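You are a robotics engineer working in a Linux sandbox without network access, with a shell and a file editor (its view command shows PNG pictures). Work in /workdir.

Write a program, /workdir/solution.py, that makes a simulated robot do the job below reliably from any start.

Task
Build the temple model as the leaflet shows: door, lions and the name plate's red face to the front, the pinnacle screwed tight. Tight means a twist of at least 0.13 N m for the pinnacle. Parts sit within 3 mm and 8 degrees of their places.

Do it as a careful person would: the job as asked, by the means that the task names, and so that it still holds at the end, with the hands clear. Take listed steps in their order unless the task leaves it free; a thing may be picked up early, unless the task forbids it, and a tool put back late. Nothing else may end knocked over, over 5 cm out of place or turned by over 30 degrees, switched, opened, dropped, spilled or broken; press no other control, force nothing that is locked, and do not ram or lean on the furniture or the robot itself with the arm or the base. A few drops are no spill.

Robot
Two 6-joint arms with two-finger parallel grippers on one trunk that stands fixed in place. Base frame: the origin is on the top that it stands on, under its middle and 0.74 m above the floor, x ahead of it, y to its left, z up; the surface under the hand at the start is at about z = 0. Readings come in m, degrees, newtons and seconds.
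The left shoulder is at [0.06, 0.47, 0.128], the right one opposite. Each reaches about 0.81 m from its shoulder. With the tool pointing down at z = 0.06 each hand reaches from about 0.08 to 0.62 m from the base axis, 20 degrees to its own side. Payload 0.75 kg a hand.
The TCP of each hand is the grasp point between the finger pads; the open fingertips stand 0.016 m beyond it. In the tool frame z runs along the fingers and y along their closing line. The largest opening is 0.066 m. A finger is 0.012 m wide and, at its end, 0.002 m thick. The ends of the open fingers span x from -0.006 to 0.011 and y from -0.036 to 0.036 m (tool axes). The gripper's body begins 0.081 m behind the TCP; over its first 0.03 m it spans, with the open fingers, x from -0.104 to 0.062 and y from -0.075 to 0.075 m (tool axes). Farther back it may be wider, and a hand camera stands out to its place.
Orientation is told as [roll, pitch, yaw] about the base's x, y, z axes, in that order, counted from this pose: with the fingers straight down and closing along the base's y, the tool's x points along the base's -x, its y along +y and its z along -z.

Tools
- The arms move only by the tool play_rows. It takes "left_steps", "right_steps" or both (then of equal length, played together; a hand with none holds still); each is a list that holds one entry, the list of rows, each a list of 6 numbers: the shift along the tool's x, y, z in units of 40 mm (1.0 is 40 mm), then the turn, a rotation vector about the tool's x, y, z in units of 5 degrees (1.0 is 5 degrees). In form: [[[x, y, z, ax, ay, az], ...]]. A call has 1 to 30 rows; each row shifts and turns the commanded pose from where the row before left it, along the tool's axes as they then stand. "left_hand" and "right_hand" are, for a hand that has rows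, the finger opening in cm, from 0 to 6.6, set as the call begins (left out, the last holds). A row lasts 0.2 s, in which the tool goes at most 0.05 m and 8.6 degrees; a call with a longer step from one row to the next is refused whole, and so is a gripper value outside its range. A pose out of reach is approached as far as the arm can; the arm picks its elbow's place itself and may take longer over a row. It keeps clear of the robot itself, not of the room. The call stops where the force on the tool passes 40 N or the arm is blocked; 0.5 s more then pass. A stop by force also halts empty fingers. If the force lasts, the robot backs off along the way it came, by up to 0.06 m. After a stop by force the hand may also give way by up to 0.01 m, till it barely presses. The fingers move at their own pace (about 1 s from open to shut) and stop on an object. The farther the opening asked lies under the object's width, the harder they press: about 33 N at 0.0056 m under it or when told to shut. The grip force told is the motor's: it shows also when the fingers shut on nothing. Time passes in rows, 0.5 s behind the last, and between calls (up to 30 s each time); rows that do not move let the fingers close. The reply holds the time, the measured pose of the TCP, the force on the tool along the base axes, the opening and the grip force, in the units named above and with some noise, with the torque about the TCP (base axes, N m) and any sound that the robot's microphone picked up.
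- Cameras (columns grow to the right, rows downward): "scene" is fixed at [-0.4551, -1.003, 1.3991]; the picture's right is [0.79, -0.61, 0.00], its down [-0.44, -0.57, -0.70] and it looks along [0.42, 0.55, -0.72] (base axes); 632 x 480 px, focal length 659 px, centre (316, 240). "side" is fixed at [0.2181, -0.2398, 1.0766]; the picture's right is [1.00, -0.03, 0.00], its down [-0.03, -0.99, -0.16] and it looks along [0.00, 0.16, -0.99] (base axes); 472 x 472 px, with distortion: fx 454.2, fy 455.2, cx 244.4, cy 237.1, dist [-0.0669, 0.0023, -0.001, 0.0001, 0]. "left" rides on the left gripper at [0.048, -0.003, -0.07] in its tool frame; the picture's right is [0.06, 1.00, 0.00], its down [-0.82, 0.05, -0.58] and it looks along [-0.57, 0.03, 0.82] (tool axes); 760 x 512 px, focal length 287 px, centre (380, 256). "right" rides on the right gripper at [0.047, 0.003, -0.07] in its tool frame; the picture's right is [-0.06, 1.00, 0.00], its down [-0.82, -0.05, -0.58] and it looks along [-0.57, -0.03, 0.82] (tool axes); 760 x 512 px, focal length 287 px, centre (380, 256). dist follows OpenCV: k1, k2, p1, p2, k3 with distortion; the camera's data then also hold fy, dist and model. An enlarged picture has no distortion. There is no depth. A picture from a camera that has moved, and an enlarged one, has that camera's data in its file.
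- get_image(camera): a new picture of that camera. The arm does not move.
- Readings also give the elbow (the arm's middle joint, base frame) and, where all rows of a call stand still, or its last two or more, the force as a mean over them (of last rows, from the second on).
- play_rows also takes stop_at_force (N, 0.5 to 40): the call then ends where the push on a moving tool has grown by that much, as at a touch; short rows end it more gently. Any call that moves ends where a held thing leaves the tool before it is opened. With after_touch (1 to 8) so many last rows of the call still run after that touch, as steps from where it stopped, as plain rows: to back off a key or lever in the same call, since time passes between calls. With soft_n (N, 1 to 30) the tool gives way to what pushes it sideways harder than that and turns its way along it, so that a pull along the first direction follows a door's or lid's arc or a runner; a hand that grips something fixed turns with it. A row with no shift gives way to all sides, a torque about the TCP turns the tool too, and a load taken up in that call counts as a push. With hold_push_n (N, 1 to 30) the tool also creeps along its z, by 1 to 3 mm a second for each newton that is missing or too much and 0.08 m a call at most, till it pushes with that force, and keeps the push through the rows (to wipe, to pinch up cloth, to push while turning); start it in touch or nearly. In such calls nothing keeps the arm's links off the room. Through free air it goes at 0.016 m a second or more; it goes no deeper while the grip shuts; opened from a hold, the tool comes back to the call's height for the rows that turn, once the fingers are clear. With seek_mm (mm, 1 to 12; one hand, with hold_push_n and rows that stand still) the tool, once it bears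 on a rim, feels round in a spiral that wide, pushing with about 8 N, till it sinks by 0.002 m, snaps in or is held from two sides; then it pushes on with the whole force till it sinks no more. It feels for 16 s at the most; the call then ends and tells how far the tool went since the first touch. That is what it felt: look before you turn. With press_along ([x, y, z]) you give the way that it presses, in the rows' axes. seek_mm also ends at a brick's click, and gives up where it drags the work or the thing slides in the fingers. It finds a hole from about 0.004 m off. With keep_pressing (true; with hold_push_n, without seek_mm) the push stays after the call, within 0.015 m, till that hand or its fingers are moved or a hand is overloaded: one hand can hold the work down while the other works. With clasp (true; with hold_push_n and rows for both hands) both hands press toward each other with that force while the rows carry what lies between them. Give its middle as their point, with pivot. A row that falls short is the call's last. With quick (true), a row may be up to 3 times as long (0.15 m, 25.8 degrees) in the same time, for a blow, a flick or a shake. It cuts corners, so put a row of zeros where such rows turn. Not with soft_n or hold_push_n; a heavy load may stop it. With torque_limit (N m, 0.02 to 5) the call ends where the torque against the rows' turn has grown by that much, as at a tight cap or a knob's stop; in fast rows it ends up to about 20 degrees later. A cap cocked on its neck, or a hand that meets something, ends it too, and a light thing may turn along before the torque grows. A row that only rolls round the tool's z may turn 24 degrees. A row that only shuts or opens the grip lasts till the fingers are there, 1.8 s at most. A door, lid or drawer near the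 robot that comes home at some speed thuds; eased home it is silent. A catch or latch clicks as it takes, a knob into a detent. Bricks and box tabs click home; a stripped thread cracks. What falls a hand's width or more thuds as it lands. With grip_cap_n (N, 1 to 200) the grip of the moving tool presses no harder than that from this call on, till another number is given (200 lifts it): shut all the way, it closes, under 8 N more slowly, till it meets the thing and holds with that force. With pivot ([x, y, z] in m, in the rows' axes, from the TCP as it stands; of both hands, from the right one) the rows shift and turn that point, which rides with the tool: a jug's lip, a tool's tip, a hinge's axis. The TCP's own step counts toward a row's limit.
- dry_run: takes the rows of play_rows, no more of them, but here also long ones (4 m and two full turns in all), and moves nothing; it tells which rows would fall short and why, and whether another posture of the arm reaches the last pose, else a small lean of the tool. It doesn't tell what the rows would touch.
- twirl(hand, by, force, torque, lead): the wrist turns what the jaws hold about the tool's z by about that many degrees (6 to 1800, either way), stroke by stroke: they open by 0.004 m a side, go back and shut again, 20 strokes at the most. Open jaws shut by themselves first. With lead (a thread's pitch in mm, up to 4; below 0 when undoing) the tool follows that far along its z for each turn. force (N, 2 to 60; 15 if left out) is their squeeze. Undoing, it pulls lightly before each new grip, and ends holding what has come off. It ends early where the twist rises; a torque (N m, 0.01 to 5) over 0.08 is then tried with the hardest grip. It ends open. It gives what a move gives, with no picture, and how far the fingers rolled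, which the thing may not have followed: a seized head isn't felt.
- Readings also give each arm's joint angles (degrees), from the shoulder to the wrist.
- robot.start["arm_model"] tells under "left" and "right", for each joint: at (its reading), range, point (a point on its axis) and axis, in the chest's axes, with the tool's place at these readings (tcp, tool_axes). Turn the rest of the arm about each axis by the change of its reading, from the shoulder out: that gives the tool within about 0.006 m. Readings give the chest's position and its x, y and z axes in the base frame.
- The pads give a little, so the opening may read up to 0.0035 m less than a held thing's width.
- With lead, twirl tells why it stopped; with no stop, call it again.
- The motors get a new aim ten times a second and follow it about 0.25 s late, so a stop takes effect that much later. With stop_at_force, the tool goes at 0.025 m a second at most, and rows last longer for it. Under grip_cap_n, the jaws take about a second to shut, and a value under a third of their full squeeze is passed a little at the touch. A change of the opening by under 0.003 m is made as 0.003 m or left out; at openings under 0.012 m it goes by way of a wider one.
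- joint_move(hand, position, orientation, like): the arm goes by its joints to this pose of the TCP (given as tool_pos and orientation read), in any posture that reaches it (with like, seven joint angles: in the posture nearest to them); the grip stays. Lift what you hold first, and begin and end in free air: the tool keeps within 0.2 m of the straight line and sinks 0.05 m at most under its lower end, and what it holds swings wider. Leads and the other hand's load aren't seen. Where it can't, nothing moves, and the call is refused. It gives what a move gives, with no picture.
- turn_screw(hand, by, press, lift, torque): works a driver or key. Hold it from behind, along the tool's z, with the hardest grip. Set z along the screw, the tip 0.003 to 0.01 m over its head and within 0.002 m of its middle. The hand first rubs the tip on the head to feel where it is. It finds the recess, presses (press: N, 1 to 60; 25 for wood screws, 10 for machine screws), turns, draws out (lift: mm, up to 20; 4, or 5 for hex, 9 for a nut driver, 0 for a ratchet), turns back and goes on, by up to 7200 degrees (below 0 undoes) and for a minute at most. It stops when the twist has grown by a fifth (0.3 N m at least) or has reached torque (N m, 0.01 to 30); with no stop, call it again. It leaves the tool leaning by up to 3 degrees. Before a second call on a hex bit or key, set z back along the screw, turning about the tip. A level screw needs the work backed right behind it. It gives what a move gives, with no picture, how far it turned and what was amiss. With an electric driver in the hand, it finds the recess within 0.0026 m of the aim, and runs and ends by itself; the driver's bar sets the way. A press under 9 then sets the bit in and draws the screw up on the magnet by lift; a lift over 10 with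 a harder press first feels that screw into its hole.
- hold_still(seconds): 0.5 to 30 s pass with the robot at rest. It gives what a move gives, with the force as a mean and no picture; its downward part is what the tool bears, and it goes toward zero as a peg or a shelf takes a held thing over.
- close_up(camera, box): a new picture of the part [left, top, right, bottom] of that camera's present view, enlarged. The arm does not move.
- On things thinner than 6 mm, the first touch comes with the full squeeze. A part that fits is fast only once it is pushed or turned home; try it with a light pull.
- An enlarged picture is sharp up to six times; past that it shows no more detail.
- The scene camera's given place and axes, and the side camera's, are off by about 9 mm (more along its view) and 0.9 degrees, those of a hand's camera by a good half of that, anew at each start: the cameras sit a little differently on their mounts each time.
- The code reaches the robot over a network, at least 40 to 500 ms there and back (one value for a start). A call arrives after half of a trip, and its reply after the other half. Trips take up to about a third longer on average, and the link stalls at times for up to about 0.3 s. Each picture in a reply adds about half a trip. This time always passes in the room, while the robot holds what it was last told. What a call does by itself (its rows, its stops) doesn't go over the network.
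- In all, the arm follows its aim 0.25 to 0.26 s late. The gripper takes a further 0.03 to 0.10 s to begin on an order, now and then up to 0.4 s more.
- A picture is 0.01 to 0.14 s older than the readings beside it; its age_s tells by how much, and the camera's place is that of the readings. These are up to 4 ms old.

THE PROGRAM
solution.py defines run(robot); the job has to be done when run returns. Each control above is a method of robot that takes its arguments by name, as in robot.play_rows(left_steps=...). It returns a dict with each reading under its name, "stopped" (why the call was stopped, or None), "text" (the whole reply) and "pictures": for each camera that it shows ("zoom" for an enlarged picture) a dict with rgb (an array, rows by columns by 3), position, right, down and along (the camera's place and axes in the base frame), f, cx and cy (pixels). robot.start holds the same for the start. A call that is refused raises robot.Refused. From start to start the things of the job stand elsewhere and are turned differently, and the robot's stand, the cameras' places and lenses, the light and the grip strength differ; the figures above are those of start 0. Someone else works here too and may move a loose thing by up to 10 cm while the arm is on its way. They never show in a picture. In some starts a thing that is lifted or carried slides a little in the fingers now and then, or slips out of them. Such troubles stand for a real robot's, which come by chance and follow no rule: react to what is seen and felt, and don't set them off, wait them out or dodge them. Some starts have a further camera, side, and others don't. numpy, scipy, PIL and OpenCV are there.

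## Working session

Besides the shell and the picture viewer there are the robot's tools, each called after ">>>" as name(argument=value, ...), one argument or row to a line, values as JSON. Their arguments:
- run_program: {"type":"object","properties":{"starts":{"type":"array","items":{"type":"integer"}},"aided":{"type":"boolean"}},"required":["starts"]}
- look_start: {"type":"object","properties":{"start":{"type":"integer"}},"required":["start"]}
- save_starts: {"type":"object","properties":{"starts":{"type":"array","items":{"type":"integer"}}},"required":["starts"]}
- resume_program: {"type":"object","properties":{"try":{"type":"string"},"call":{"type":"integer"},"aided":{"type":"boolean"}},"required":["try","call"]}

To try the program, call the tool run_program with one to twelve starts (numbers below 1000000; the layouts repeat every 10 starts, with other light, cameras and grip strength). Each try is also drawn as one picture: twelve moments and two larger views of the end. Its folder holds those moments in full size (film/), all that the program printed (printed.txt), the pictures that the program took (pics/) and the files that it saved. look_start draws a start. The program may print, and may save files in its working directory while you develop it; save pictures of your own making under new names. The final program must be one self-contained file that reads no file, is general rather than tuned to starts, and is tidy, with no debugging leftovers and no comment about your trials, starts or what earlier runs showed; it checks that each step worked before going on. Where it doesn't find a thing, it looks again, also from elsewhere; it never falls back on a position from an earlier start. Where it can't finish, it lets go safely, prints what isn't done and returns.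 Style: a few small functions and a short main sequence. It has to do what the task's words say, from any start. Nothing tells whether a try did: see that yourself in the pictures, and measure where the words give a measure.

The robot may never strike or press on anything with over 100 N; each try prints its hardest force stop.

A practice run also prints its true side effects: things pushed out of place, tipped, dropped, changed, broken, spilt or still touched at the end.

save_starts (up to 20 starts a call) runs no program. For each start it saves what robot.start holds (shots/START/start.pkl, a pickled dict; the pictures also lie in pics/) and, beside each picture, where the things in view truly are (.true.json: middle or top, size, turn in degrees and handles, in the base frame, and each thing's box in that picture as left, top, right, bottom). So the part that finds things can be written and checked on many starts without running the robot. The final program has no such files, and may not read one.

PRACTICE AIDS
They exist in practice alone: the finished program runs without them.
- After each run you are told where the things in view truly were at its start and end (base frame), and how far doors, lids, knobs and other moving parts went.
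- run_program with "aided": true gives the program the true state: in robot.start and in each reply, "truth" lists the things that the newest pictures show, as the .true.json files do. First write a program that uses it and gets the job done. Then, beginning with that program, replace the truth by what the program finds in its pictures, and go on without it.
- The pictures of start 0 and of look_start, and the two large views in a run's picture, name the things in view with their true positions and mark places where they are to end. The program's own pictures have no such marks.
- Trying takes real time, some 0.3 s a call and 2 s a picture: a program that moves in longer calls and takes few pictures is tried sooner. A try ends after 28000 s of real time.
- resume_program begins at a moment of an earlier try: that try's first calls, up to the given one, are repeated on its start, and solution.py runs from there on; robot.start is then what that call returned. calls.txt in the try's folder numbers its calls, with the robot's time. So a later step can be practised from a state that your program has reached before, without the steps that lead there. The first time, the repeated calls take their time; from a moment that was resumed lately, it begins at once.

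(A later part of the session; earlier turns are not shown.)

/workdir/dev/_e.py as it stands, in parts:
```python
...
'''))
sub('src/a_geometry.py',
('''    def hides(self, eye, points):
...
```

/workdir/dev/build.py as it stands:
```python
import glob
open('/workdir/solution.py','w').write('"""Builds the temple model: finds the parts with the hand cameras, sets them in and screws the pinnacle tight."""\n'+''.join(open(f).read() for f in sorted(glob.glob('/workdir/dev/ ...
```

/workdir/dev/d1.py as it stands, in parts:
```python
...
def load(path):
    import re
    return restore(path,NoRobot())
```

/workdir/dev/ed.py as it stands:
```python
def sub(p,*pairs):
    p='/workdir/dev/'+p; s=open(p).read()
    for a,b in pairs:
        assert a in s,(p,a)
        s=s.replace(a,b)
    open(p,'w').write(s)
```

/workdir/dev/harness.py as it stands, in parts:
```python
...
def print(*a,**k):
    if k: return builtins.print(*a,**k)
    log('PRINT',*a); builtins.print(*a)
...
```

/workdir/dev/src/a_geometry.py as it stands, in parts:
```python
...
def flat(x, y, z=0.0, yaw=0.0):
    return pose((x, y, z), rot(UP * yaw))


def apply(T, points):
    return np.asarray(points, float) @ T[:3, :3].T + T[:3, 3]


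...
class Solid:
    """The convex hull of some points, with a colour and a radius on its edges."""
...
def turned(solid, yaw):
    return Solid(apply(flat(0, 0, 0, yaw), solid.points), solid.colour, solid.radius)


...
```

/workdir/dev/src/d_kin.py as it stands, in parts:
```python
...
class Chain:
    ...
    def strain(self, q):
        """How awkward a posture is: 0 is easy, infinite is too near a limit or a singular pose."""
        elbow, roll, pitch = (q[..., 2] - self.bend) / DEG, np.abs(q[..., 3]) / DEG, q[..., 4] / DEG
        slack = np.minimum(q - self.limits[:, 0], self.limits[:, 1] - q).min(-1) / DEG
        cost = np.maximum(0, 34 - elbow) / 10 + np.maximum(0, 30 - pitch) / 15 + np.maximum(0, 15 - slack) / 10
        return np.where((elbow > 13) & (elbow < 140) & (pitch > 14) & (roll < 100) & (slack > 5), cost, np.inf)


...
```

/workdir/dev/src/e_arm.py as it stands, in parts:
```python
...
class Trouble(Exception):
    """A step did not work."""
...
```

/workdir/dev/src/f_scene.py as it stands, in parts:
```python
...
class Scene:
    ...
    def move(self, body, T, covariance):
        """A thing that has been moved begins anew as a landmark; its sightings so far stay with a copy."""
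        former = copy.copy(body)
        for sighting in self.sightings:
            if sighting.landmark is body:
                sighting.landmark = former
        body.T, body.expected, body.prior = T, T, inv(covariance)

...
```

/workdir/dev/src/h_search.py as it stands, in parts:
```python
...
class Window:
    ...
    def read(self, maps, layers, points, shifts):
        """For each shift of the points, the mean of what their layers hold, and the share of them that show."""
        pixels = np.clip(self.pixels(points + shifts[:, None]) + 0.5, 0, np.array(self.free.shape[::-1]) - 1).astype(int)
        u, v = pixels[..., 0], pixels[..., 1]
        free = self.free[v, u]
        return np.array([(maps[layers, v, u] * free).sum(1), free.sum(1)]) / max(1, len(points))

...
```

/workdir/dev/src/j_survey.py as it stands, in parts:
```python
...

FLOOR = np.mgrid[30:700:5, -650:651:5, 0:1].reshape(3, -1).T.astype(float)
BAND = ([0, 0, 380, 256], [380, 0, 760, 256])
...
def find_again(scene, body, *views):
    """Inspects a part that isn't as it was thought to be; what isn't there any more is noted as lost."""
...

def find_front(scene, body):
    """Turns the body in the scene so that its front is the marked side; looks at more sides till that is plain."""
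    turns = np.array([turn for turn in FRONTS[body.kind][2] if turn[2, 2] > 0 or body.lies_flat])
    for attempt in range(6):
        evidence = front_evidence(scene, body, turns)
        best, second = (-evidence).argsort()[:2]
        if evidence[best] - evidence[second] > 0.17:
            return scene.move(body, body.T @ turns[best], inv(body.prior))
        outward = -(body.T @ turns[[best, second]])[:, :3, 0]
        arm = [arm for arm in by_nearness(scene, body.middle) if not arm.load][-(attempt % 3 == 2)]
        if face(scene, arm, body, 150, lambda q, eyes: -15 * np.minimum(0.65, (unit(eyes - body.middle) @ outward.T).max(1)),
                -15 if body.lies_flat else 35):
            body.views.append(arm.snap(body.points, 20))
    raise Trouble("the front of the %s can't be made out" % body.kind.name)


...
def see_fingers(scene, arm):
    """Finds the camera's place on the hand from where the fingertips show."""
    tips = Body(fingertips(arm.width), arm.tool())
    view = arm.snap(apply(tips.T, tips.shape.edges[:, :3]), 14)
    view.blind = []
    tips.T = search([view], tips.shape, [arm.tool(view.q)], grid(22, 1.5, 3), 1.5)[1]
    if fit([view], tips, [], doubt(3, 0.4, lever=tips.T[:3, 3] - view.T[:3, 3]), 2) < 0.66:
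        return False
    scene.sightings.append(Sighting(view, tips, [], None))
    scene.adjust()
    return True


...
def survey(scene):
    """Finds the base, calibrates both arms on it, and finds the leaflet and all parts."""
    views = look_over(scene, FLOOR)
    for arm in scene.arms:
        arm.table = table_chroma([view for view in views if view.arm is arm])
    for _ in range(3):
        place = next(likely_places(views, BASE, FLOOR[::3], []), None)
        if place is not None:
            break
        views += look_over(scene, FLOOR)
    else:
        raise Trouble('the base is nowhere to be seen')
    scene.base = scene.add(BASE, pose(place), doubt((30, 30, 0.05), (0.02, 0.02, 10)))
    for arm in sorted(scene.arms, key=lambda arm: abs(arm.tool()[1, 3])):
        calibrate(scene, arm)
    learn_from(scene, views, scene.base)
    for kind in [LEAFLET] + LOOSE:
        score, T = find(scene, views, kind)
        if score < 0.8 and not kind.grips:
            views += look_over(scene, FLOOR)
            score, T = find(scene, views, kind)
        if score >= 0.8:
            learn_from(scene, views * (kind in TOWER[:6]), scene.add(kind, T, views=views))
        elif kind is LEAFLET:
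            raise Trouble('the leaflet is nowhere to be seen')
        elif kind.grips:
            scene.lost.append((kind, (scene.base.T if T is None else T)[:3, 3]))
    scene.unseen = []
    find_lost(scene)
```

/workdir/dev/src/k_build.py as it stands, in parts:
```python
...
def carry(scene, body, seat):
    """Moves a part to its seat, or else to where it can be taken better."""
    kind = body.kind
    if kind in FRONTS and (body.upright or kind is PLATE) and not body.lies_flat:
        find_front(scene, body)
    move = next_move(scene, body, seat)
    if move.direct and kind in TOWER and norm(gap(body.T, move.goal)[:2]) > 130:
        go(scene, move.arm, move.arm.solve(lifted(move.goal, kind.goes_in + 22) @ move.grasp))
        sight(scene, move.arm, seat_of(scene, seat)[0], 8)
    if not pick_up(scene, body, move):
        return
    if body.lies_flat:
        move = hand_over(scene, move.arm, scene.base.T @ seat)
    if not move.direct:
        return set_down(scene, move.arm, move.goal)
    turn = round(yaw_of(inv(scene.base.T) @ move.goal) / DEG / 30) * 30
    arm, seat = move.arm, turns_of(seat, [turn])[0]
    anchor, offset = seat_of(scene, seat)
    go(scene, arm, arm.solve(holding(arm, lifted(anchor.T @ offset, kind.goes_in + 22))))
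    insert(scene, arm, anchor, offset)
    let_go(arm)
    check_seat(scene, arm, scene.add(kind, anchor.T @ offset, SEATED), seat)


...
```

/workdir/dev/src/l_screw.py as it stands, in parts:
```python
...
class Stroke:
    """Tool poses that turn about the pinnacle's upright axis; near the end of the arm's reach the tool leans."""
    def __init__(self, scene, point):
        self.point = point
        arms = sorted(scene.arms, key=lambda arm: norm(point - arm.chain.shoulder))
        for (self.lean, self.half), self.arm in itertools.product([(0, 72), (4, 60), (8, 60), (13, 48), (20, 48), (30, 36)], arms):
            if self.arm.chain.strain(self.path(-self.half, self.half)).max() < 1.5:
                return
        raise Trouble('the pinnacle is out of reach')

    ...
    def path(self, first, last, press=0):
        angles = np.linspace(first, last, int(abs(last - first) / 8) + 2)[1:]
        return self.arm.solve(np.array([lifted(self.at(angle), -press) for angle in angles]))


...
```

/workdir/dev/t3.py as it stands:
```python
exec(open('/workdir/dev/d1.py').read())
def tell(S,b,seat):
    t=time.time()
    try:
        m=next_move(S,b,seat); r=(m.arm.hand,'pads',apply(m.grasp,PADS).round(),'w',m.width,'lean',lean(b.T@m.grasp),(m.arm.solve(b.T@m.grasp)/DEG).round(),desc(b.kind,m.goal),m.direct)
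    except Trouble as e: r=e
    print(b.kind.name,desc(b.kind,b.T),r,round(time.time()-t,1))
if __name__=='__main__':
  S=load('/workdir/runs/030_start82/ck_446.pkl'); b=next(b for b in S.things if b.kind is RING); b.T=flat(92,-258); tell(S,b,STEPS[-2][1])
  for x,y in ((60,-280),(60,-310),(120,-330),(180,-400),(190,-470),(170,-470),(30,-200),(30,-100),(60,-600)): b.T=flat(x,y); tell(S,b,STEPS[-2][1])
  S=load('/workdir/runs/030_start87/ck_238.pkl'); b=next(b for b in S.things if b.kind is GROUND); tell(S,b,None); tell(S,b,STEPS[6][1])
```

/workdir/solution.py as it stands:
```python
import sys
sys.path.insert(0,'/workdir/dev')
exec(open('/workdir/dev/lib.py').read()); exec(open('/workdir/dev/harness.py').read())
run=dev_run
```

View /workdir/dev/m.png

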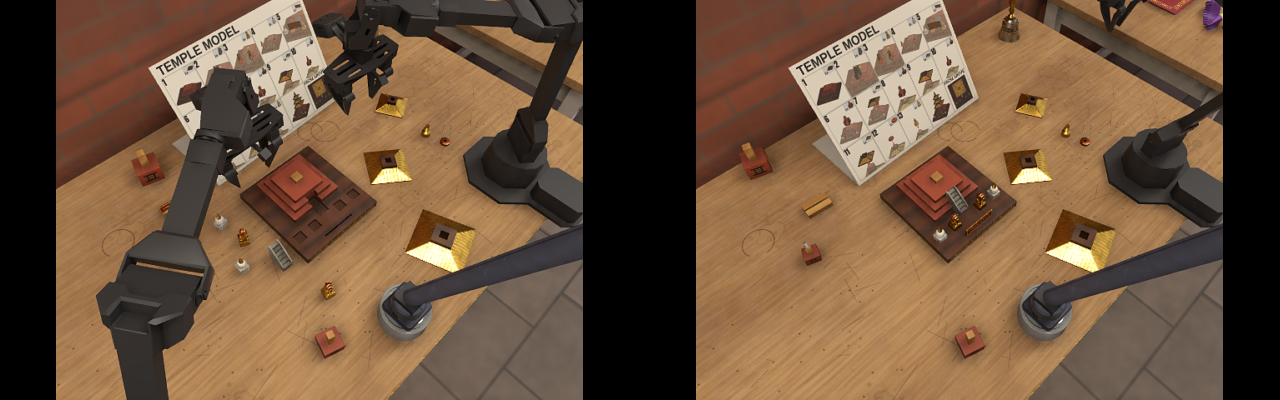

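```bash
cd /workdir/dev; export OMP_NUM_THREADS=1 OPENBLAS_NUM_THREADS=1
python - <<'E'
from ed import sub
sub('src/j_survey.py',
('FLOOR = np.mgrid[30:700:5,','FLOOR = np.mgrid[30:WALL:5,'),
('''    """Turns the body in the scene so that its front is the marked side; looks at more sides till that is plain."""''',
 '''    """Turns the body in the scene so that its front is the marked side, looking at more sides; False if that doesn't get plain."""'''),
('''            return scene.move(body, body.T @ turns[best], inv(body.prior))
''','''            scene.move(body, body.T @ turns[best], inv(body.prior))
            return True
'''),
('''    raise Trouble("the front of the %s can't be made out" % body.kind.name)
''','''    return False
'''))
sub('src/k_build.py',
('''        find_front(scene, body)
        giver.load.T''','''        if not find_front(scene, body):
            raise Trouble("the name plate's front can't be made out")
        giver.load.T'''),
('''    if kind in FRONTS and (body.upright or kind is PLATE) and not body.lies_flat:
        find_front(scene, body)
''','''    if kind in FRONTS and (body.upright or kind is PLATE) and not body.lies_flat and not find_front(scene, body):
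        found = find_again(scene, body)
        if kind is PLATE or norm(found.middle - body.middle) > 5:
            return
        body, seat = found, None
'''))
sub('src/l_screw.py',('for _ in range(3):\n        try:\n            screw','for _ in range(6):\n        try:\n            screw'))
E
cat > t6.py <<'E'
exec(open('/workdir/dev/t3.py').read().split("if __name__")[0])
S=load('/workdir/runs/030_start87/ck_238.pkl'); b=next(b for b in S.things if b.kind is GROUND)
for x,y,a in ((721,218,165),(721,218,120),(730,200,100),(700,120,30),(740,250,0)):
    b.T=flat(x,y,0,a*DEG); tell(S,b,None); tell(S,b,STEPS[6][1])
# strokes
for run in (80,84,85,89,81):
    import glob
    f=sorted(glob.glob(f'/workdir/runs/030_start{run}/ck_*.pkl'),key=lambda p:int(p.split('_')[-1][:-4]))[-1]
    S=load(f); p=next(b for b in S.things if b.kind is PINNACLE); st=Stroke(S,apply(p.T,UP*(8-THREAD)))
    out=[]
    for st.lean,st.half in [(0, 72), (4, 60), (8, 60), (13, 48), (20, 48), (30, 36)]:
        q=st.path(-st.half,st.half); out.append((st.lean,round(st.arm.chain.strain(q).max(),2),round(q[:,2].min()/DEG)))
    print(run,st.arm.hand,out)
E
timeout 550 python t6.py; cat src/d_kin.py | sed -n '/def strain/,/^$/p'; for s in 80 81 82 83 84 85 86 88 89 93 96; do echo $s $(grep -c " wind " ../runs/030_start$s/log.txt) $(grep " wind " ../runs/030_start$s/log.txt | head -1 | sed 's/.*wind (\([^)]*\)) \([0-9]*\).*/lean \2/') $(grep -c "settle False" ../runs/030_start$s/log.txt) $(grep PRINT ../runs/030_start$s/log.txt | sed 's/.*PRINT//' | tr '\n' ';'); done
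```

```text
ground storey (array([721., 218.,  41.]), 165, 0) ('left', 'pads', array([ 0.,  0., 52.]), 'w', 17.9, 'lean', 44, array([-23.,  50.,  54.,  11.,  34., 166.]), (array([412.9, 118. ,  47.3]), 30, 18), False) 1.1
ground storey (array([721., 218.,  41.]), 165, 0) ('left', 'pads', array([ 0.,  0., 52.]), 'w', 17.9, 'lean', 44, array([-23.,  50.,  54.,  11.,  34., 166.]), (array([155.,  35.,  41.]), 0, 0), False) 0.3
ground storey (array([721., 218.,  41.]), 120, 0) the ground storey can't be taken where it is 1.5
ground storey (array([721., 218.,  41.]), 120, 0) the ground storey can't be taken where it is 0.6
ground storey (array([730., 200.,  41.]), 100, 0) ('left', 'pads', array([ 0., 18., 39.]), 'w', 54.2, 'lean', 45, array([-31.,  59.,  39.,  38.,  52., 123.]), (array([425., 125.,  41.]), 90, 0), False) 1.6
ground storey (array([730., 200.,  41.]), 100, 0) ('left', 'pads', array([ 0., 18., 39.]), 'w', 54.2, 'lean', 45, array([-31.,  59.,  39.,  38.,  52., 123.]), (array([155.,  65.,  41.]), -60, 0), False) 0.7
ground storey (array([700., 120.,  41.]), 30, 0) ('left', 'pads', array([ 0.,  0., 52.]), 'w', 17.9, 'lean', 60, array([ -19.,   60.,   45.,  -59.,   42., -104.]), (array([425., 125.,  41.]), 90, 0), False) 0.8
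ground storey (array([700., 120.,  41.]), 30, 0) ('left', 'pads', array([ 0.,  0., 52.]), 'w', 17.9, 'lean', 60, array([ -19.,   60.,   45.,  -59.,   42., -104.]), (array([368.4, -52.7,  93.9]), 0, 0), True) 0.2
ground storey (array([740., 250.,  41.]), 0, 0) ('left', 'pads', array([-18.,   0.,  39.]), 'w', 54.2, 'lean', 45, array([-24.,  50.,  57.,  31.,  35., 137.]), (array([439. , 125. ,  47.3]), 0, 18), False) 1.7
ground storey (array([740., 250.,  41.]), 0, 0) ('left', 'pads', array([-18.,   0.,  39.]), 'w', 54.2, 'lean', 45, array([-24.,  50.,  57.,  31.,  35., 137.]), (array([125.,  35.,  41.]), -150, 0), False) 0.7
80 right [(0, np.float64(0.41), 41), (4, np.float64(0.0), 45), (8, np.float64(0.0), 49), (13, np.float64(0.0), 58), (20, np.float64(0.0), 65), (30, np.float64(0.0), 79)]
84 right [(0, np.float64(0.0), 63), (4, np.float64(0.0), 66), (8, np.float64(0.0), 68), (13, np.float64(0.0), 74), (20, np.float64(0.0), 79), (30, np.float64(0.0), 91)]
85 right [(0, np.float64(inf), 12), (4, np.float64(2.12), 26), (8, np.float64(1.16), 34), (13, np.float64(0.0), 46), (20, np.float64(0.0), 55), (30, np.float64(0.0), 72)]
89 right [(0, np.float64(inf), 12), (4, np.float64(inf), 22), (8, np.float64(1.37), 32), (13, np.float64(0.08), 44), (20, np.float64(0.0), 54), (30, np.float64(0.0), 71)]
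81 right [(0, np.float64(0.0), 64), (4, np.float64(0.0), 67), (8, np.float64(0.0), 69), (13, np.float64(0.0), 75), (20, np.float64(0.0), 80), (30, np.float64(0.0), 92)]
    def strain(self, q):
        """How awkward a posture is: 0 is easy, infinite is too near a limit or a singular pose."""
        elbow, roll, pitch = (q[..., 2] - self.bend) / DEG, np.abs(q[..., 3]) / DEG, q[..., 4] / DEG
        slack = np.minimum(q - self.limits[:, 0], self.limits[:, 1] - q).min(-1) / DEG
        cost = np.maximum(0, 34 - elbow) / 10 + np.maximum(0, 30 - pitch) / 15 + np.maximum(0, 15 - slack) / 10
        return np.where((elbow > 13) & (elbow < 140) & (pitch > 14) & (roll < 100) & (slack > 5), cost, np.inf)

80 10 [525 t=891 r=1027] wind (np.float64(73.69983020430145), False) 0 [0. 0.07 0.07 0.1 0.03 0.06 0.08 0.07 0.03] [-0.96 0.59 -1.15] [] 11 the turning was stopped;
81 10 [515 t=1097 r=1145] wind (np.float64(81.42556242932253), False) 0 [ 0. 0.01 0.04 0.01 0.06 0.03 -0.02 0.05] [ 0.64 -0.36 -0.63] [] 3
82 0 1 the lotus ring slipped out of the fingers; the lotus ring can't be taken where it is; the lotus ring can't be taken where it is; the lotus ring can't be taken where it is; the lotus ring can't be taken where it is; the lotus ring can't be taken where it is; the lotus ring can't be taken where it is; the lotus ring can't be taken where it is;
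83 10 [513 t=967 r=1071] wind (np.float64(87.43867223591127), False) 0 [0. 0.05 0.06 0.06 0.04 0.02 0.04 0.05 0.02] [-0.17 -0.32 0.23] [] 1
84 10 [565 t=964 r=1061] wind (np.float64(79.90830637479408), False) 0 [0. 0.03 0.09 0.07 0.06 0.07 0.04 0.05 0.05] [-0.61 1.52 -0.56] [] 5 the fingers don't hold the pinnacle; the turning was stopped;
85 12 [637 t=1138 r=1235] wind (np.float64(75.41433276811206), False) 8 [0. 0.06 0.02 0.04 0.1 0.03 0.07 0.11] [-0.33 0.93 -1.34] [] 11 the lotus ring is not where it was;
86 10 [513 t=1021 r=1065] wind (np.float64(80.631805546239), False) 0 [0. 0.03 0.03 0.11 0.06 0.05 0.03 0.09 0.06] [ 0.13 0.44 -0.07] [] 5
88 10 [494 t=890 r=989] wind (np.float64(87.2333131620769), False) 0 [0. 0.05 0.04 0.02 0.08 0.06 0.07 0.02 0.05] [-0.7 -0.11 0.28] [] 1
89 12 [523 t=1029 r=1089] wind (np.float64(62.6891044498879), False) 8 [0. 0.04 0.07 0.02 0.04 0.04 0.06] [-2.68 0.5 -0.76] [] 13 the fingers don't hold the pinnacle;
93 10 [519 t=1031 r=1096] wind (np.float64(82.16097365198229), False) 0 [ 0. 0.02 0.07 0.02 0. 0.02 -0.01 0.05] [-0.16 0.16 -0.54] [] 2
96 10 [536 t=909 r=1011] wind (np.float64(82.36472378478527), False) 0 [0. 0.01 0.04 0.02 0.02 0.01 0.04 0.04] [-0.14 -0.47 -0.07] [] 4
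```

```bash
cd /workdir/dev; for s in 84 89 80; do echo == $s; awk '/CHECKPOINT.*pinnacle/{f=1} f' ../runs/030_start$s/log.txt | grep -v "fit \|go \|measure" | sed 's/np.float64//g' | cut -c1-170 | tail -32; done
```

```text
== 84
[651 t=1118 r=1270]   settle True 4 [-0.03 -0.16  0.18  0.16  0.48 -0.11]
[652 t=1119 r=1273]   grip 0 -> 21.8 24.2
[660 t=1133 r=1309]  wind ((91.45859236334897), False) 0 [0.08 0.04 0.05 0.06 0.06 0.03 0.03 0.04 0.04 0.02 0.03 0.04 0.05] [-1.35  2.36 -0.35] []
[661 t=1135 r=1313]   grip 36 -> 36.6 0.0
[663 t=1142 r=1319]   grip 0 -> 21.8 24.2
[671 t=1157 r=1355]  wind ((86.60626125546685), False) 0 [0.05 0.02 0.05 0.03 0.04 0.02 0.07 0.05 0.02] [-1.45  2.02 -0.26] []
[672 t=1159 r=1359]   grip 36 -> 36.6 0.1
[674 t=1166 r=1363]   settle True 1 [ 0.41 -0.38 -0.32  0.03  0.29  0.09]
[675 t=1167 r=1365]   grip 0 -> 21.8 24.3
[683 t=1182 r=1401]  wind ((86.51185677058189), False) 0 [0.05 0.02 0.03 0.06 0.04 0.02 0.07 0.03 0.07 0.05] [-1.77  2.14  0.34] []
[684 t=1183 r=1403]   grip 36 -> 35.6 0.1
[686 t=1190 r=1406]   settle True 1 [-0.55 -0.31 -0.44 -0.11  0.55  0.08]
[687 t=1192 r=1408]   grip 0 -> 22.4 24.0
[697 t=1209 r=1454]   grip 46 -> 45.900000000000006 0.1
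[700 t=1214 r=1457]   grip 46 -> 45.900000000000006 0.0
[701 t=1216 r=1459] PRINT the fingers don't hold the pinnacle
[702 t=1217 r=1459]   grip 46 -> 45.900000000000006 0.1
[708 t=1228 r=1466]   settle True 1 [ 0.38  0.04 -0.08 -0.1   0.12 -0.19]
[709 t=1229 r=1468]   grip 0 -> 22.1 23.7
[716 t=1240 r=1492]   grip 46 -> 45.900000000000006 0.0
[719 t=1245 r=1495]   grip 46 -> 45.900000000000006 0.0
[720 t=1247 r=1496] PRINT the turning was stopped
[721 t=1248 r=1496]   grip 46 -> 45.900000000000006 0.1
[737 t=1271 r=1508]   settle False 10 [-0.27 -0.64 -0.19  1.17  0.69 -0.09]
[738 t=1272 r=1510]   grip 0 -> 22.8 23.8
[741 t=1277 r=1522]  wind ((-25.704768918151554), True) 0 [0.   0.08 0.31 0.28] [-0.14  0.85 -0.63] []
[748 t=1284 r=1539]   grip 46 -> 46.5 0.1
[751 t=1289 r=1541]   grip 46 -> 46.5 0.0
[753 t=1291 r=1543]   is_at True [-0.17  0.85  1.42] [-0.42 -0.18] 
[753 t=1291 r=1543] SEAT pinnacle True []
[753 t=1291 r=1543] DONE
[754 t=1292 r=1543]   grip 33 -> 33.0 0.0
== 89
[632 t=1224 r=1313]   settle False 10 [ 1.3   1.36 -5.41 -1.36  1.    1.15]
[633 t=1226 r=1315]   grip 0 -> 21.9 32.8
[641 t=1241 r=1355]  wind ((71.5850111930835), False) 8 [0.04 0.1  0.05 0.06 0.1  0.08 0.09 0.1  0.07 0.09 0.1  0.11 0.05 0.07 0.07 0.05 0.05 0.09 0.1 ] [-1.67 -0.23  3.4
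[642 t=1243 r=1358]   grip 36 -> 35.7 0.0
[653 t=1263 r=1368]   settle False 10 [-0.25 -0.48 -2.69 -1.43  1.4   1.21]
[654 t=1264 r=1370]   grip 0 -> 22.5 32.8
[662 t=1280 r=1409]  wind ((79.22541844177357), False) 8 [0.07 0.09 0.1  0.11 0.05 0.07 0.07 0.05 0.05 0.09 0.1  0.06 0.06 0.07 0.07 0.09 0.06 0.03 0.04] [-1.23 -0.26  1.
[663 t=1281 r=1412]   grip 36 -> 36.3 0.1
[670 t=1296 r=1420]   settle True 6 [-0.22 -0.01 -0.23 -0.57  0.72  0.75]
[671 t=1297 r=1423]   grip 0 -> 21.6 33.1
[678 t=1310 r=1460]  wind ((68.45504337832682), False) 8 [0.06 0.07 0.07 0.09 0.06 0.03 0.04 0.06 0.05 0.04 0.07 0.06 0.08 0.05] [-2.06  0.95 -0.17] []
[679 t=1312 r=1463]   grip 36 -> 36.3 0.0
[689 t=1330 r=1472]   settle True 9 [ 0.55 -0.11  0.35 -0.63  0.37  0.51]
[690 t=1331 r=1474]   grip 0 -> 21.3 33.4
[697 t=1345 r=1508]  wind ((66.43311341520274), False) 8 [0.06 0.03 0.04 0.06 0.05 0.04 0.07 0.06 0.08 0.05 0.06 0.02 0.04 0.11 0.07 0.07 0.05] [-1.18  0.73 -0.66] []
[698 t=1346 r=1513]   grip 36 -> 36.3 0.0
[700 t=1353 r=1516]   settle True 1 [-0.03  0.55 -0.78  0.03  0.16 -0.09]
[701 t=1354 r=1518]   grip 0 -> 22.5 32.7
[708 t=1368 r=1553]  wind ((68.76685015513155), False) 8 [0.07 0.05 0.03 0.05 0.04 0.06 0.07 0.08 0.08] [-1.53  0.66  0.42] []
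[709 t=1370 r=1556]   grip 36 -> 35.4 0.0
[714 t=1381 r=1562]   settle True 4 [ 0.26  0.55 -0.18 -0.82  0.3   0.12]
[715 t=1382 r=1564]   grip 0 -> 22.8 33.1
[722 t=1396 r=1596]  wind ((64.49989954192391), False) 8 [0.04 0.06 0.07 0.08 0.08 0.05 0.07 0.06 0.08 0.05 0.04 0.13] [-0.98  1.23 -0.36] []
[723 t=1398 r=1599]   grip 36 -> 35.7 0.1
[734 t=1417 r=1608]   settle False 10 [-0.34 -0.55  3.45 -0.63  0.37  0.73]
[735 t=1418 r=1611]   grip 0 -> 22.2 32.7
[743 t=1434 r=1647]  wind ((21.944376481492395), True) 8 [0.06 0.07 0.08 0.08 0.05 0.07 0.06 0.08 0.05 0.04 0.13 0.02 0.19 0.25 0.24 0.12 0.11 0.5  0.42] [-3.34 -0.19 -0.
[749 t=1441 r=1664]   grip 46 -> 45.6 0.0
[752 t=1445 r=1666]   grip 46 -> 45.6 0.0
[754 t=1448 r=1668]   is_at True [-0.01  0.54  0.95] [ 0.2 -0. ] 
[754 t=1448 r=1668] SEAT pinnacle True []
[754 t=1448 r=1668] DONE
== 80
[605 t=1026 r=1211]  wind ((85.2758203394182), False) 0 [0.06 0.01 0.04 0.07 0.03 0.06 0.05 0.03 0.04 0.05 0.04 0.06 0.06 0.04 0.08 0.08 0.07 0.07 0.08 0.07] [-0.11  0.39
[606 t=1027 r=1213]   grip 36 -> 35.6 0.0
[608 t=1034 r=1217]   grip 0 -> 21.2 33.5
[617 t=1049 r=1259]  wind ((88.60818019250212), False) 0 [0.07 0.06 0.09 0.1  0.04 0.06 0.04 0.03 0.05 0.07] [-0.83  0.61 -0.57] []
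[618 t=1050 r=1260]   grip 36 -> 36.4 0.1
[620 t=1058 r=1264]   settle True 1 [ 0.27  0.35  0.15  0.16 -0.16  0.04]
[621 t=1059 r=1266]   grip 0 -> 22.700000000000003 33.5
[630 t=1075 r=1305]  wind ((88.35912577439512), False) 0 [0.05 0.07 0.07 0.04 0.07 0.08 0.09 0.03 0.06 0.05 0.07] [-0.23  1.25 -0.75] []
[631 t=1076 r=1307]   grip 36 -> 35.6 0.1
[637 t=1088 r=1313]   settle True 5 [-0.41 -0.08  0.93  0.01 -0.29 -0.16]
[638 t=1089 r=1315]   grip 0 -> 21.2 33.1
[646 t=1104 r=1350]  wind ((80.8972566478712), False) 0 [0.08 0.09 0.03 0.06 0.05 0.07 0.05 0.04 0.04 0.05 0.02 0.08 0.05 0.05] [-0.76  0.69 -0.45] []
[647 t=1105 r=1352]   grip 36 -> 36.4 0.0
[649 t=1112 r=1355]   settle True 1 [-0.49  0.51 -0.32 -0.03  0.2   0.34]
[650 t=1113 r=1357]   grip 0 -> 22.3 33.0
[658 t=1127 r=1393]  wind ((86.46352749887515), False) 0 [0.05 0.05 0.03 0.08 0.02 0.03 0.07 0.   0.06 0.08] [-1.17  1.14 -0.03] []
[659 t=1128 r=1395]   grip 36 -> 36.4 0.1
[662 t=1137 r=1401]   settle True 2 [-0.17 -0.14 -0.22  0.16 -0.01 -0.17]
[663 t=1138 r=1403]   grip 0 -> 22.700000000000003 32.8
[676 t=1160 r=1459]   grip 46 -> 46.1 0.1
[679 t=1166 r=1461]   grip 46 -> 46.1 0.1
[680 t=1169 r=1463] PRINT the turning was stopped
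[681 t=1170 r=1463]   grip 46 -> 46.1 0.0
[692 t=1186 r=1472]   settle True 5 [-0.1  -0.33 -0.08  0.47  0.55 -0.38]
[693 t=1187 r=1474]   grip 0 -> 22.700000000000003 33.1
[698 t=1196 r=1496]  wind ((-18.974370775871563), True) 0 [0.   0.26 0.13 0.2  0.28 0.31] [ 0.2   0.9  -0.84] []
[705 t=1202 r=1515]   grip 46 -> 46.1 0.1
[708 t=1208 r=1520]   grip 46 -> 46.1 0.0
[710 t=1210 r=1522]   is_at True [0.63 0.01 0.74] [-0.05  0.1 ] 
[710 t=1210 r=1522] SEAT pinnacle True []
[710 t=1210 r=1522] DONE
[711 t=1211 r=1523]   grip 33 -> 32.800000000000004 0.0
```

```bash
cd /workdir/dev; export OMP_NUM_THREADS=1 OPENBLAS_NUM_THREADS=1
python - <<'E'
from ed import sub
sub('src/l_screw.py',('.max() < 1.5:','.max() < 0.8:'))
E
python build.py; cd /workdir; wc solution.py; python - <<'E'
import ast,re,collections
src=open('/workdir/solution.py').read(); t=ast.parse(src)
names=collections.Counter()
for n in ast.walk(t):
    if isinstance(n,ast.Name) and isinstance(n.ctx,ast.Load): names[n.id]+=1
    if isinstance(n,ast.Attribute) and isinstance(n.ctx,ast.Load): names[n.attr]+=1
defs=[]
for n in ast.walk(t):
    if isinstance(n,(ast.FunctionDef,ast.ClassDef)): defs.append(n.name)
    if isinstance(n,ast.Name) and isinstance(n.ctx,ast.Store): defs.append(n.id)
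    if isinstance(n,ast.Attribute) and isinstance(n.ctx,ast.Store): defs.append(n.attr)
    if isinstance(n,(ast.Import,ast.ImportFrom)): defs+= [(a.asname or a.name) for a in n.names]
print('unused',sorted({d for d in defs if not names[d] and not d.startswith('_')}))
for f in ast.walk(t):
    if isinstance(f,ast.FunctionDef):
        used={n.id for n in ast.walk(f) if isinstance(n,ast.Name) and isinstance(n.ctx,ast.Load)}
        un=[a.arg for a in f.args.args if a.arg not in used and a.arg not in('self','_')]+[n.id for n in ast.walk(f) if isinstance(n,ast.Name) and isinstance(n.ctx,ast.Store) and n.id not in used and n.id!='_']
        if un: print(f.name,un)
top=collections.Counter(n.name for n in t.body if isinstance(n,(ast.FunctionDef,ast.ClassDef))); print([k for k,v in top.items() if v>1], len(top))
print(max(map(len,src.split('\n'))), sum(len(l)>130 for l in src.split('\n')))
print([l for l in src.split('\n') if '#' in l and '-----' not in l])
E
sed -n 1,186p solution.py
```

```text
  2271  14403 110955 solution.py
unused ['run', 'turned']
[] 147
142 14
['# Where the front differs from the other sides: points on it, their colour, and the turns that leave the shape alike.']
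"""Builds the temple model: finds the parts with the hand cameras, sets them in and screws the pinnacle tight."""
import collections
import contextlib
import copy
import functools
import itertools

import cv2
import numpy as np
from scipy.linalg import block_diag
from scipy.spatial import ConvexHull
from scipy.spatial.transform import Rotation

# ---------------------------------------------------------------- poses (mm, radians)

DEG = np.pi / 180
UP = np.array([0.0, 0, 1])
RANDOM = np.random.default_rng(0)
inv, norm = np.linalg.inv, np.linalg.norm


def rot(vector):
    return cv2.Rodrigues(np.asarray(vector, float))[0]


def rotvec(R):
    return Rotation.from_matrix(R).as_rotvec()


def pose(p=(0, 0, 0), R=np.eye(3)):
    T = np.eye(4)
    T[:3, :3], T[:3, 3] = R, p
    return T


def flat(x, y, z=0.0, yaw=0.0):
    return pose((x, y, z), rot(UP * yaw))


def apply(T, points):
    return np.asarray(points, float) @ T[:3, :3].T + T[:3, 3]


def nudged(T, twist):
    """T shifted and turned about its own origin, along the room's axes."""
    return pose(T[:3, 3] + twist[:3], rot(twist[3:]) @ T[:3, :3])


def gap(A, B):
    """The twist that takes B to A."""
    return np.r_[A[:3, 3] - B[:3, 3], rotvec(A[:3, :3] @ B[:3, :3].T)]


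def lifted(T, height):
    return pose(UP * height) @ T


def swung(pivot, angle):
    """A turn about the y axis through a point."""
    return pose(pivot, rot((0, angle, 0))) @ pose(-pivot)


def yaw_of(T):
    return np.arctan2(T[1, 0] - T[0, 1], T[0, 0] + T[1, 1])


def unit(v):
    return v / (norm(v, axis=-1, keepdims=True) + 1e-12)


def spread(n):
    """n numbers in [0, 1), of which those under any bound are evenly spaced."""
    return (np.arange(n) * 0.6180339887) % 1


# ---------------------------------------------------------------- shapes made of convex solids

class Solid:
    """The convex hull of some points, with a colour and a radius on its edges."""

    def __init__(self, points, colour=None, radius=0.0):
        self.hull = ConvexHull(np.asarray(points, float))
        self.colour, self.radius = colour, radius
        self.points = self.hull.points[self.hull.vertices]
        self.planes = np.unique(self.hull.equations.round(5), axis=0)
        self.middle = self.points.mean(0)
        self.reach = norm(self.points - self.middle, axis=1).max()

    def depth(self, points):
        """How far points lie inside (below 0: outside)."""
        return -(points @ self.planes[:, :3].T + self.planes[:, 3]).max(1)

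    def entry(self, eye, rays):
        """How far along each unit ray from the eye the solid begins; infinite where the ray misses it."""
        near = (rays @ (self.middle - eye)) ** 2 > ((self.middle - eye) ** 2).sum() - self.reach ** 2
        slope = rays[near] @ self.planes[:, :3].T + 1e-12
        cut = -(self.planes[:, :3] @ eye + self.planes[:, 3] + 0.02) / slope
        enter, found = np.where(slope < 0, cut, 0).max(1, initial=0), np.full(len(rays), np.inf)
        found[near] = np.where(enter < np.where(slope > 0, cut, np.inf).min(1, initial=np.inf), enter, np.inf)
        return found

    def edge_samples(self):
        """Rows of: point, direction, the two face normals, length, radius."""
        hull, rows = self.hull, []
        for face, corner in itertools.product(range(len(hull.simplices)), range(3)):
            other = hull.neighbors[face, corner]
            n1, n2 = hull.equations[face, :3], hull.equations[other, :3]
            a, b = hull.points[np.delete(hull.simplices[face], corner)]
            length = norm(b - a)
            if other > face and n1 @ n2 < 0.9999 and length > 0.3:
                n = int(length / 0.6) + 1
                along = a + np.outer((np.arange(n) + 0.5) / n, b - a)
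                rest = np.r_[(b - a) / length, n1, n2, length / n, self.radius]
                rows.append(np.c_[along, np.tile(rest, (n, 1))])
        return np.vstack(rows)

    def face_samples(self, pitch):
        """Rows of: point, normal, area, colour."""
        corners = self.hull.points[self.hull.simplices]
        area = norm(np.cross(corners[:, 1] - corners[:, 0], corners[:, 2] - corners[:, 0]), axis=1) / 2
        n = int(area.sum() / pitch ** 2) + 1
        face = np.searchsorted(np.cumsum(area), (np.arange(n) + 0.5) / n * area.sum())
        u, v = np.sqrt((np.arange(n) * 0.7548776662) % 1), (np.arange(n) * 0.5698402910) % 1
        points = np.einsum('nk,nkd->nd', np.c_[1 - u, u * v, u * (1 - v)], corners[face])
        colour = -1 if self.colour is None else self.colour
        return np.c_[points, self.hull.equations[face, :3], np.full(n, area.sum() / n), np.full(n, colour)]


def box(x, y, z, colour=None, radius=0.0):
    """x, y, z are (from, to); a single number is a width about the axis."""
    x, y = [(-s / 2, s / 2) if np.isscalar(s) else s for s in (x, y)]
    return Solid(list(itertools.product(x, y, z)), colour, radius)


def lathe(profile, colour=None, sides=32, at=(0, 0), phase=0.0):
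    """A convex profile of (radius, height) turned about an upright axis."""
    turn = (np.arange(sides) + phase) * 2 * np.pi / sides
    return Solid([(at[0] + r * np.cos(a), at[1] + r * np.sin(a), z) for r, z in profile for a in turn], colour)


def ball(middle, radii, colour):
    ring = [(np.cos(a), np.sin(a)) for a in np.linspace(-82, 82, 10) * DEG]
    return Solid(lathe(ring, sides=18).points * radii + middle, colour)


def turned(solid, yaw):
    return Solid(apply(flat(0, 0, 0, yaw), solid.points), solid.colour, solid.radius)


class Shape:
    """Solids, with points sampled on their edges and faces."""

    def __init__(self, solids):
        self.solids = solids
        self.points = np.vstack([s.points for s in solids])
        low, high = self.points.min(0), self.points.max(0)
        self.middle, self.size = (low + high) / 2, high - low
        self.reach = norm(self.points - self.middle, axis=1).max()

    def edges(self):
        rows = np.vstack([s.edge_samples() for s in self.solids])
        at, n1, n2 = rows[:, :3], 0.02 * rows[:, 6:9], 0.02 * rows[:, 9:12]
        abuts = np.maximum(self.depth(at + n1 - n2), self.depth(at + n2 - n1)) > 0.015
        seam = abuts & (self.depth(at + n1 + n2) < 0)
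        return rows[(self.depth(at) < 0.02) & ~seam]

    def faces(self):
        rows = np.vstack([s.face_samples(self.reach / 30) for s in self.solids])
        return rows[(self.depth(rows[:, :3] + 0.02 * rows[:, 3:6]) < 0) & (rows[:, 7] >= 0)]

    def cloud(self):
        """Points all over the surface, for telling how near the hand comes."""
        pitch = max(3.0, self.reach / 20)
        edges = self.edges[(self.edges[:, 6:9] * self.edges[:, 9:12]).sum(1) < 0.8]
        faces = np.vstack([s.face_samples(pitch) for s in self.solids])[:, :3]
        return np.vstack([edges[spread(len(edges)) < edges[:, 12] / pitch * 1.5, :3], faces[self.depth(faces) < 0.01]])

    def depth(self, points):
        return np.max([s.depth(points) for s in self.solids], axis=0)

    def hides(self, eye, points):
        rays = unit(points - eye)
        return np.min([solid.entry(eye, rays) for solid in self.solids], axis=0) < norm(points - eye, axis=1)
```

```bash
cd /workdir/dev; export OMP_NUM_THREADS=1 OPENBLAS_NUM_THREADS=1; grep -n "phase" src/*.py
python - <<'E'
from ed import sub
sub('src/a_geometry.py',('''def turned(solid, yaw):
    return Solid(apply(flat(0, 0, 0, yaw), solid.points), solid.colour, solid.radius)


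''',''),(', at=(0, 0), phase=0.0):',', at=(0, 0)):'),('(np.arange(sides) + phase) * 2','np.arange(sides) * 2'))
E
python build.py; cd /workdir; python -c "
import time; t=time.time(); import solution; print(time.time()-t)"; sed -n '/^# -* .*pictures\|class View/,/^# -*  *one arm/p' solution.py | head -270
```

```text
src/a_geometry.py:134:def lathe(profile, colour=None, sides=32, at=(0, 0), phase=0.0):
src/a_geometry.py:136:    turn = (np.arange(sides) + phase) * 2 * np.pi / sides
0.3004922866821289
# ---------------------------------------------------------------- fitting shapes to pictures

def camera_pose(data):
    u, _, v = np.linalg.svd(np.c_[data['right'], data['down'], data['along']])
    return pose(np.array(data['position']) * 1000, u @ v)


def carried(frame, lever):
    """Takes a twist in a frame's axes to one in the room's axes, at a point this far from the frame's origin."""
    return np.block([[frame, np.cross(frame.T, lever).T], [0 * frame, frame]])


def doubt(shifts, turns, frame=np.eye(3), lever=(0, 0, 0)):
    """The covariance of a pose that may shift (mm) and turn (degrees) in a frame."""
    A = carried(frame, lever)
    return A @ np.diag(np.r_[np.ones(3) * shifts, np.ones(3) * turns * DEG] ** 2) @ A.T


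class Body:
    """A shape at a pose in the room. A part that is built in has a seat, which is its pose in the base's frame."""

    def __init__(self, shape, T, kind=None):
        self.shape, self.T, self.kind, self.seat = shape, T, kind, None

    @property
    def placed(self):
        return self.seat is not None

    @property
    def middle(self):
        return apply(self.T, self.shape.middle)

    @property
    def points(self):
        return apply(self.T, self.shape.points)

    @property
    def upright(self):
        return self.T[2, 2] > 0.9

    @property
    def lies_flat(self):
        return self.kind is PLATE and abs(self.T[2, 0]) > 0.55


class View:
    """A hand camera's picture, with the arm's angles and the shapes that rode before the lens."""

    def __init__(self, data, arm, q):
        self.rgb = np.asarray(data['rgb'], np.uint8)
        self.f, self.centre = data['f'], np.array([data['cx'], data['cy']]) - 0.5
        self.size = np.array(self.rgb.shape[1::-1])
        self.arm, self.q, self.riders = arm, q, arm.riders()
        self.refresh()

    def refresh(self):
        """Takes up the arm's latest calibration."""
        self.T, tool = self.arm.camera(self.q), self.arm.tool(self.q)
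        self.blind = [Body(shape, tool @ T) for shape, T in self.riders]

    def local(self, points):
        return (points - self.T[:3, 3]) @ self.T[:3, :3]

    def project(self, points):
        local = self.local(points)
        return local[..., :2] / np.maximum(local[..., 2:], 1) * self.f + self.centre

    def scale(self, point):
        """Pixels for each millimetre there."""
        local = self.local(point)
        return self.f / np.sqrt(norm(local) * max(local[2], 20))

    def sees(self, points, screens):
        pixels = self.project(points)
        seen = ((pixels > 3) & (pixels < self.size - 4)).all(-1) & (self.local(points)[:, 2] > 10)
        seen[seen] = ~hidden(self.T[:3, 3], points[seen], screens)
        return seen


def hidden(eye, points, screens):
    found = np.zeros(len(points), bool)
    ray = unit(points - eye)
    for body in screens:
        near = ~found & (norm(np.cross(ray, body.middle - eye), axis=1) < body.shape.reach)
        if near.any():
            back = inv(body.T)
            found[near] = body.shape.hides(apply(back, eye), apply(back, points[near]))
    return found


def visible_edges(shape, eye, pitch):
    """Points and directions on the edges that show from the eye, in the shape's frame."""
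    rows = shape.edges
    sight = unit(eye - rows[:, :3])
    face1, face2 = (sight * rows[:, 6:9]).sum(1), (sight * rows[:, 9:12]).sum(1)
    crease = ((rows[:, 6:9] * rows[:, 9:12]).sum(1) < 0.8) & (np.minimum(face1, face2) > 0.08)
    rim = face1 * face2 < 0
    length = rows[:, 12] * np.sqrt(1.001 - (sight * rows[:, 3:6]).sum(1) ** 2)
    keep = (crease | rim) & (spread(len(rows)) < length / pitch)
    keep[keep] = ~shape.hides(eye, rows[keep, :3])
    rows, sight, rim = rows[keep], sight[keep], rim[keep]
    both = rows[:, 6:9] + rows[:, 9:12]
    outward = np.cross(sight, rows[:, 3:6])
    outward = unit(np.where(rim[:, None], outward * np.sign((outward * both).sum(1))[:, None], both))
    return rows[:, :3] + rows[:, 13:14] * (outward - both), rows[:, 3:6]


def outline(view, body, screens, spacing):
    """The body's visible edges: places in the room, pixels, and normals in the picture."""
    eye = apply(inv(body.T), view.T[:3, 3])
    points, along = visible_edges(body.shape, eye, spacing / view.scale(body.middle))
    points, along = apply(body.T, points), along @ body.T[:3, :3].T
    seen = view.sees(points, [b for b in [*view.blind, *screens] if b is not body])
    pixels = view.project(points[seen])
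    return points[seen], pixels, unit(view.project(points[seen] + 0.1 * along[seen]) - pixels)[:, ::-1] * (1, -1)


def edge_offsets(view, pixels, normals, reach):
    """How far along each normal the picture's edge lies (pixels), and how clear it is (0 to 1)."""
    step = max(0.7, reach / 10)
    count = int(reach / step) + 2
    offsets = np.arange(-count, count + 1) * step
    line = pixels[:, None] + normals[:, None] * offsets[:, None]
    aside = normals[:, None, ::-1] * (1, -1)
    profile = np.mean([cv2.remap(view.rgb, (line + k * aside).astype(np.float32), None, cv2.INTER_LINEAR,
                                 borderMode=cv2.BORDER_REPLICATE) for k in (-3, -1.5, 0, 1.5, 3)], axis=0, dtype=np.float32)
    slope = norm(profile[:, 2:] - profile[:, :-2], axis=2) / (profile[:, 1:-1].mean(2) + 60)
    before, here, after = slope[:, :-2], slope[:, 1:-1], slope[:, 2:]
    peak = (here >= before) & (here > after)
    clear = here ** 2 / (here ** 2 + 0.09 ** 2)
    merit = peak * clear * here ** 0.3 * np.exp(-(offsets[2:-2] / reach) ** 2 * 1.5)
    best = np.arange(len(pixels)), merit.argmax(1)
    fine = (after - before)[best] / (4 * here - 2 * before - 2 * after + 1e-9)[best]
    return offsets[2:-2][best[1]] + np.clip(fine, -0.5, 0.5) * step, (peak * clear)[best]


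def edge_terms(view, body, screens, reach_mm):
    """Normal equations for the body's twist from one view, and for each edge point whether it was found."""
    scale = view.scale(body.middle)
    points, pixels, normals = outline(view, body, screens, np.clip(body.shape.reach * scale / 40, 3, 7))
    if len(points) < 5:
        return np.zeros((6, 6)), np.zeros(6), np.zeros(0)
    reach = max(2.0, reach_mm * scale)
    offsets, clear = edge_offsets(view, pixels, normals, reach)
    local = view.local(points)
    pull = np.c_[normals, -(normals * local[:, :2]).sum(1) / local[:, 2]] * (view.f / local[:, 2:]) @ view.T[:3, :3].T
    J = np.c_[pull, np.cross(points - body.T[:3, 3], pull)]
    weight = clear / (1 + (offsets / (0.3 * reach)) ** 2) ** 2 / np.hypot(0.8, 0.2 * scale) ** 2 * min(1, 45 / len(points))
    return J.T @ (J * weight[:, None]), J.T @ (offsets * weight), clear * (np.abs(offsets) < max(1.0, 0.3 * scale))


def fit(views, body, screens, covariance, reach=2.5):
    """Moves the body till its edges lie on the pictures' edges; returns the share of them that were found."""
    first, prior = body.T, inv(covariance)
    for distance in np.geomspace(reach, 0.55, 5 + int(1.5 * reach)):
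        H, g, found = zip(*[edge_terms(view, body, screens, distance) for view in views])
        H, g, found = sum(H), sum(g), np.concatenate(found)
        body.T = nudged(body.T, 1.25 * np.linalg.solve(H + prior, g + prior @ gap(first, body.T)))
    return found.sum() / (len(found) + 8)


def refit(views, body, screens, covariance, tries, good=0.62):
    """Fits, and again from poses round the best so far, till one matches well."""
    best = fit(views, body, screens, covariance)
    for twist in RANDOM.multivariate_normal(np.zeros(6), covariance / 2, tries):
        if best > good:
            break
        trial = Body(body.shape, nudged(body.T, twist))
        match = fit(views, trial, screens, covariance, 4)
        if match > best + 0.03:
            best, body.T = match, trial.T
    return best


# ---------------------------------------------------------------- kinematics

DOWN = np.diag([-1.0, 1, -1])
MOVING = [0, 1, 3, 4, 5, 6]


class Chain:
    """One arm's geometry; the left arm's angles are mirrored so that both share the formulas."""

    def __init__(self, start, hand):
        model = start['arm_model'][hand]
        points = np.array(model['point'])[MOVING] * 1000
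        self.sign = np.where([1, 0, 0, 1, 0, 1], np.sign(model['axis'][0][2]), 1.0)
        self.limits = np.sort(np.array(model['range'])[MOVING] * self.sign[:, None] * DEG)
        self.shoulder = np.array(start['chest position']) * 1000 + points[1]
        upper = points[2] - points[1]
        self.upper, self.fore = norm(upper), norm(points[4] - points[2])
        self.tool = norm(np.array(model['tcp']) * 1000 - points[4])
        self.bend = np.arctan2(upper @ np.cross(model['axis'][1], UP), upper[2]) - model['at'][1] * DEG

    def frames(self, q):
        """Points on the six axes, the axes, and the tool's pose."""
        R, p, points, axes = np.eye(3), self.shoulder, [], []
        upper = self.upper * np.array([np.sin(self.bend), 0, np.cos(self.bend)])
        links = (0 * UP, upper, 0 * UP, self.fore * UP, 0 * UP, self.tool * UP)
        for angle, axis, link in zip(q, np.eye(3)[[2, 1, 1, 2, 1, 2]], links):
            points.append(p)
            axes.append(R @ axis)
            R = R @ rot(axis * angle)
            p = p + R @ link
        return np.array(points), np.array(axes), pose(p, R)

    def forward(self, q):
        return self.frames(q)[2]

    def jacobian(self, q, point=(0, 0, 0)):
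        points, axes, T = self.frames(q)
        return np.c_[np.cross(axes, apply(T, point) - points), axes].T

    def refine(self, q, T):
        """Angles near q that give the pose more exactly."""
        weight = np.array([1, 1, 1, 100, 100, 100])
        J = self.jacobian(q) * weight[:, None]
        return q + np.linalg.solve(J.T @ J + 10 * np.eye(6), J.T @ (gap(T, self.forward(q)) * weight))

    def inverse(self, T):
        """Angles with the elbow up, for one pose or an array of them; out of reach the arm is straight."""
        x, y, z = np.moveaxis(T[..., :3, 3] - self.tool * T[..., :3, 2] - self.shoulder, -1, 0)
        span = np.clip(np.sqrt(x * x + y * y + z * z), 50, self.upper + self.fore - 0.001)
        lean, waist = np.arctan2(np.hypot(x, y), z), np.arctan2(y, x)
        upper = lean - np.arccos((span ** 2 + self.upper ** 2 - self.fore ** 2) / (2 * span * self.upper))
        fore = lean + np.arccos((span ** 2 + self.fore ** 2 - self.upper ** 2) / (2 * span * self.fore))
        cw, sw, cf, sf = np.cos(waist), np.sin(waist), np.cos(fore), np.sin(fore)
        axes = np.array([[cw * cf, sw * cf, -sf], [-sw, cw, 0 * cw], [cw * sf, sw * sf, cf]])
        R = np.einsum('ij...,...jk->ik...', axes, T[..., :3, :3])
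        return np.stack([waist, upper - self.bend, fore - upper + self.bend, np.arctan2(R[1, 2], R[0, 2]),
                         np.arccos(np.clip(R[2, 2], -1, 1)), np.arctan2(R[2, 1], -R[2, 0])], -1)

    def levers(self, q):
        """Gravity's lever on each joint (m)."""
        _, shoulder, elbow, roll, pitch, _ = np.moveaxis(q, -1, 0)
        sf, cf, zero = np.sin(shoulder + elbow), np.cos(shoulder + elbow), 0 * roll
        return np.stack([zero, self.upper * np.sin(shoulder + self.bend) + self.fore * sf, self.fore * sf,
                         -self.tool * sf * np.sin(pitch) * np.sin(roll),
                         self.tool * (cf * np.sin(pitch) + sf * np.cos(pitch) * np.cos(roll)), zero], -1) / 1000

    def strain(self, q):
        """How awkward a posture is: 0 is easy, infinite is too near a limit or a singular pose."""
        elbow, roll, pitch = (q[..., 2] - self.bend) / DEG, np.abs(q[..., 3]) / DEG, q[..., 4] / DEG
        slack = np.minimum(q - self.limits[:, 0], self.limits[:, 1] - q).min(-1) / DEG
        cost = np.maximum(0, 34 - elbow) / 10 + np.maximum(0, 30 - pitch) / 15 + np.maximum(0, 15 - slack) / 10
        return np.where((elbow > 13) & (elbow < 140) & (pitch > 14) & (roll < 100) & (slack > 5), cost, np.inf)


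def read_pose(reply, hand):
    R = Rotation.from_euler('xyz', reply[hand + '_orientation'], degrees=True).as_matrix() @ DOWN
    return pose(np.array(reply[hand + '_tool_pos']) * 1000, R)


# ---------------------------------------------------------------- one arm
# ---------------------------------------------------------------- searching pictures for a shape

BINS = 8
HUES = {GOLD: [(-0.25, -0.1), (-0.12, -0.33), (0.03, -0.5), (0.17, -0.38), (0.2, -0.65), (0.3, -0.8), (0.2, -0.9), (0.3, -1.1),
               (0.45, -0.72), (0.48, -0.9)],
        RED: [(0.33, 0.12), (0.45, 0.02), (0.55, -0.15), (0.7, -0.12), (0.8, -0.25), (0.65, -0.3), (0.9, -0.1), (1.05, -0.1),
              (1.17, 0), (1.0, 0.1), (1.17, 0.2)],
        PALE: [(-0.17, 0.24), (-0.28, 0.38)],
        DARK: [(-0.06, 0.27), (0.07, 0.18), (0.2, 0.05)], WOOD: [(0.03, -0.13), (0.15, -0.25)],
        COPPER: [(0.2, -0.1), (0.37, -0.18), (0.53, -0.3), (0.6, -0.5), (0.6, -0.7)]}


def chroma(rgb):
    """Red and blue against green, which neither shade nor exposure changes much."""
    logs = np.log(np.asarray(rgb, np.float32) + 8)
    return logs[..., ::2] - logs[..., 1:2]
```

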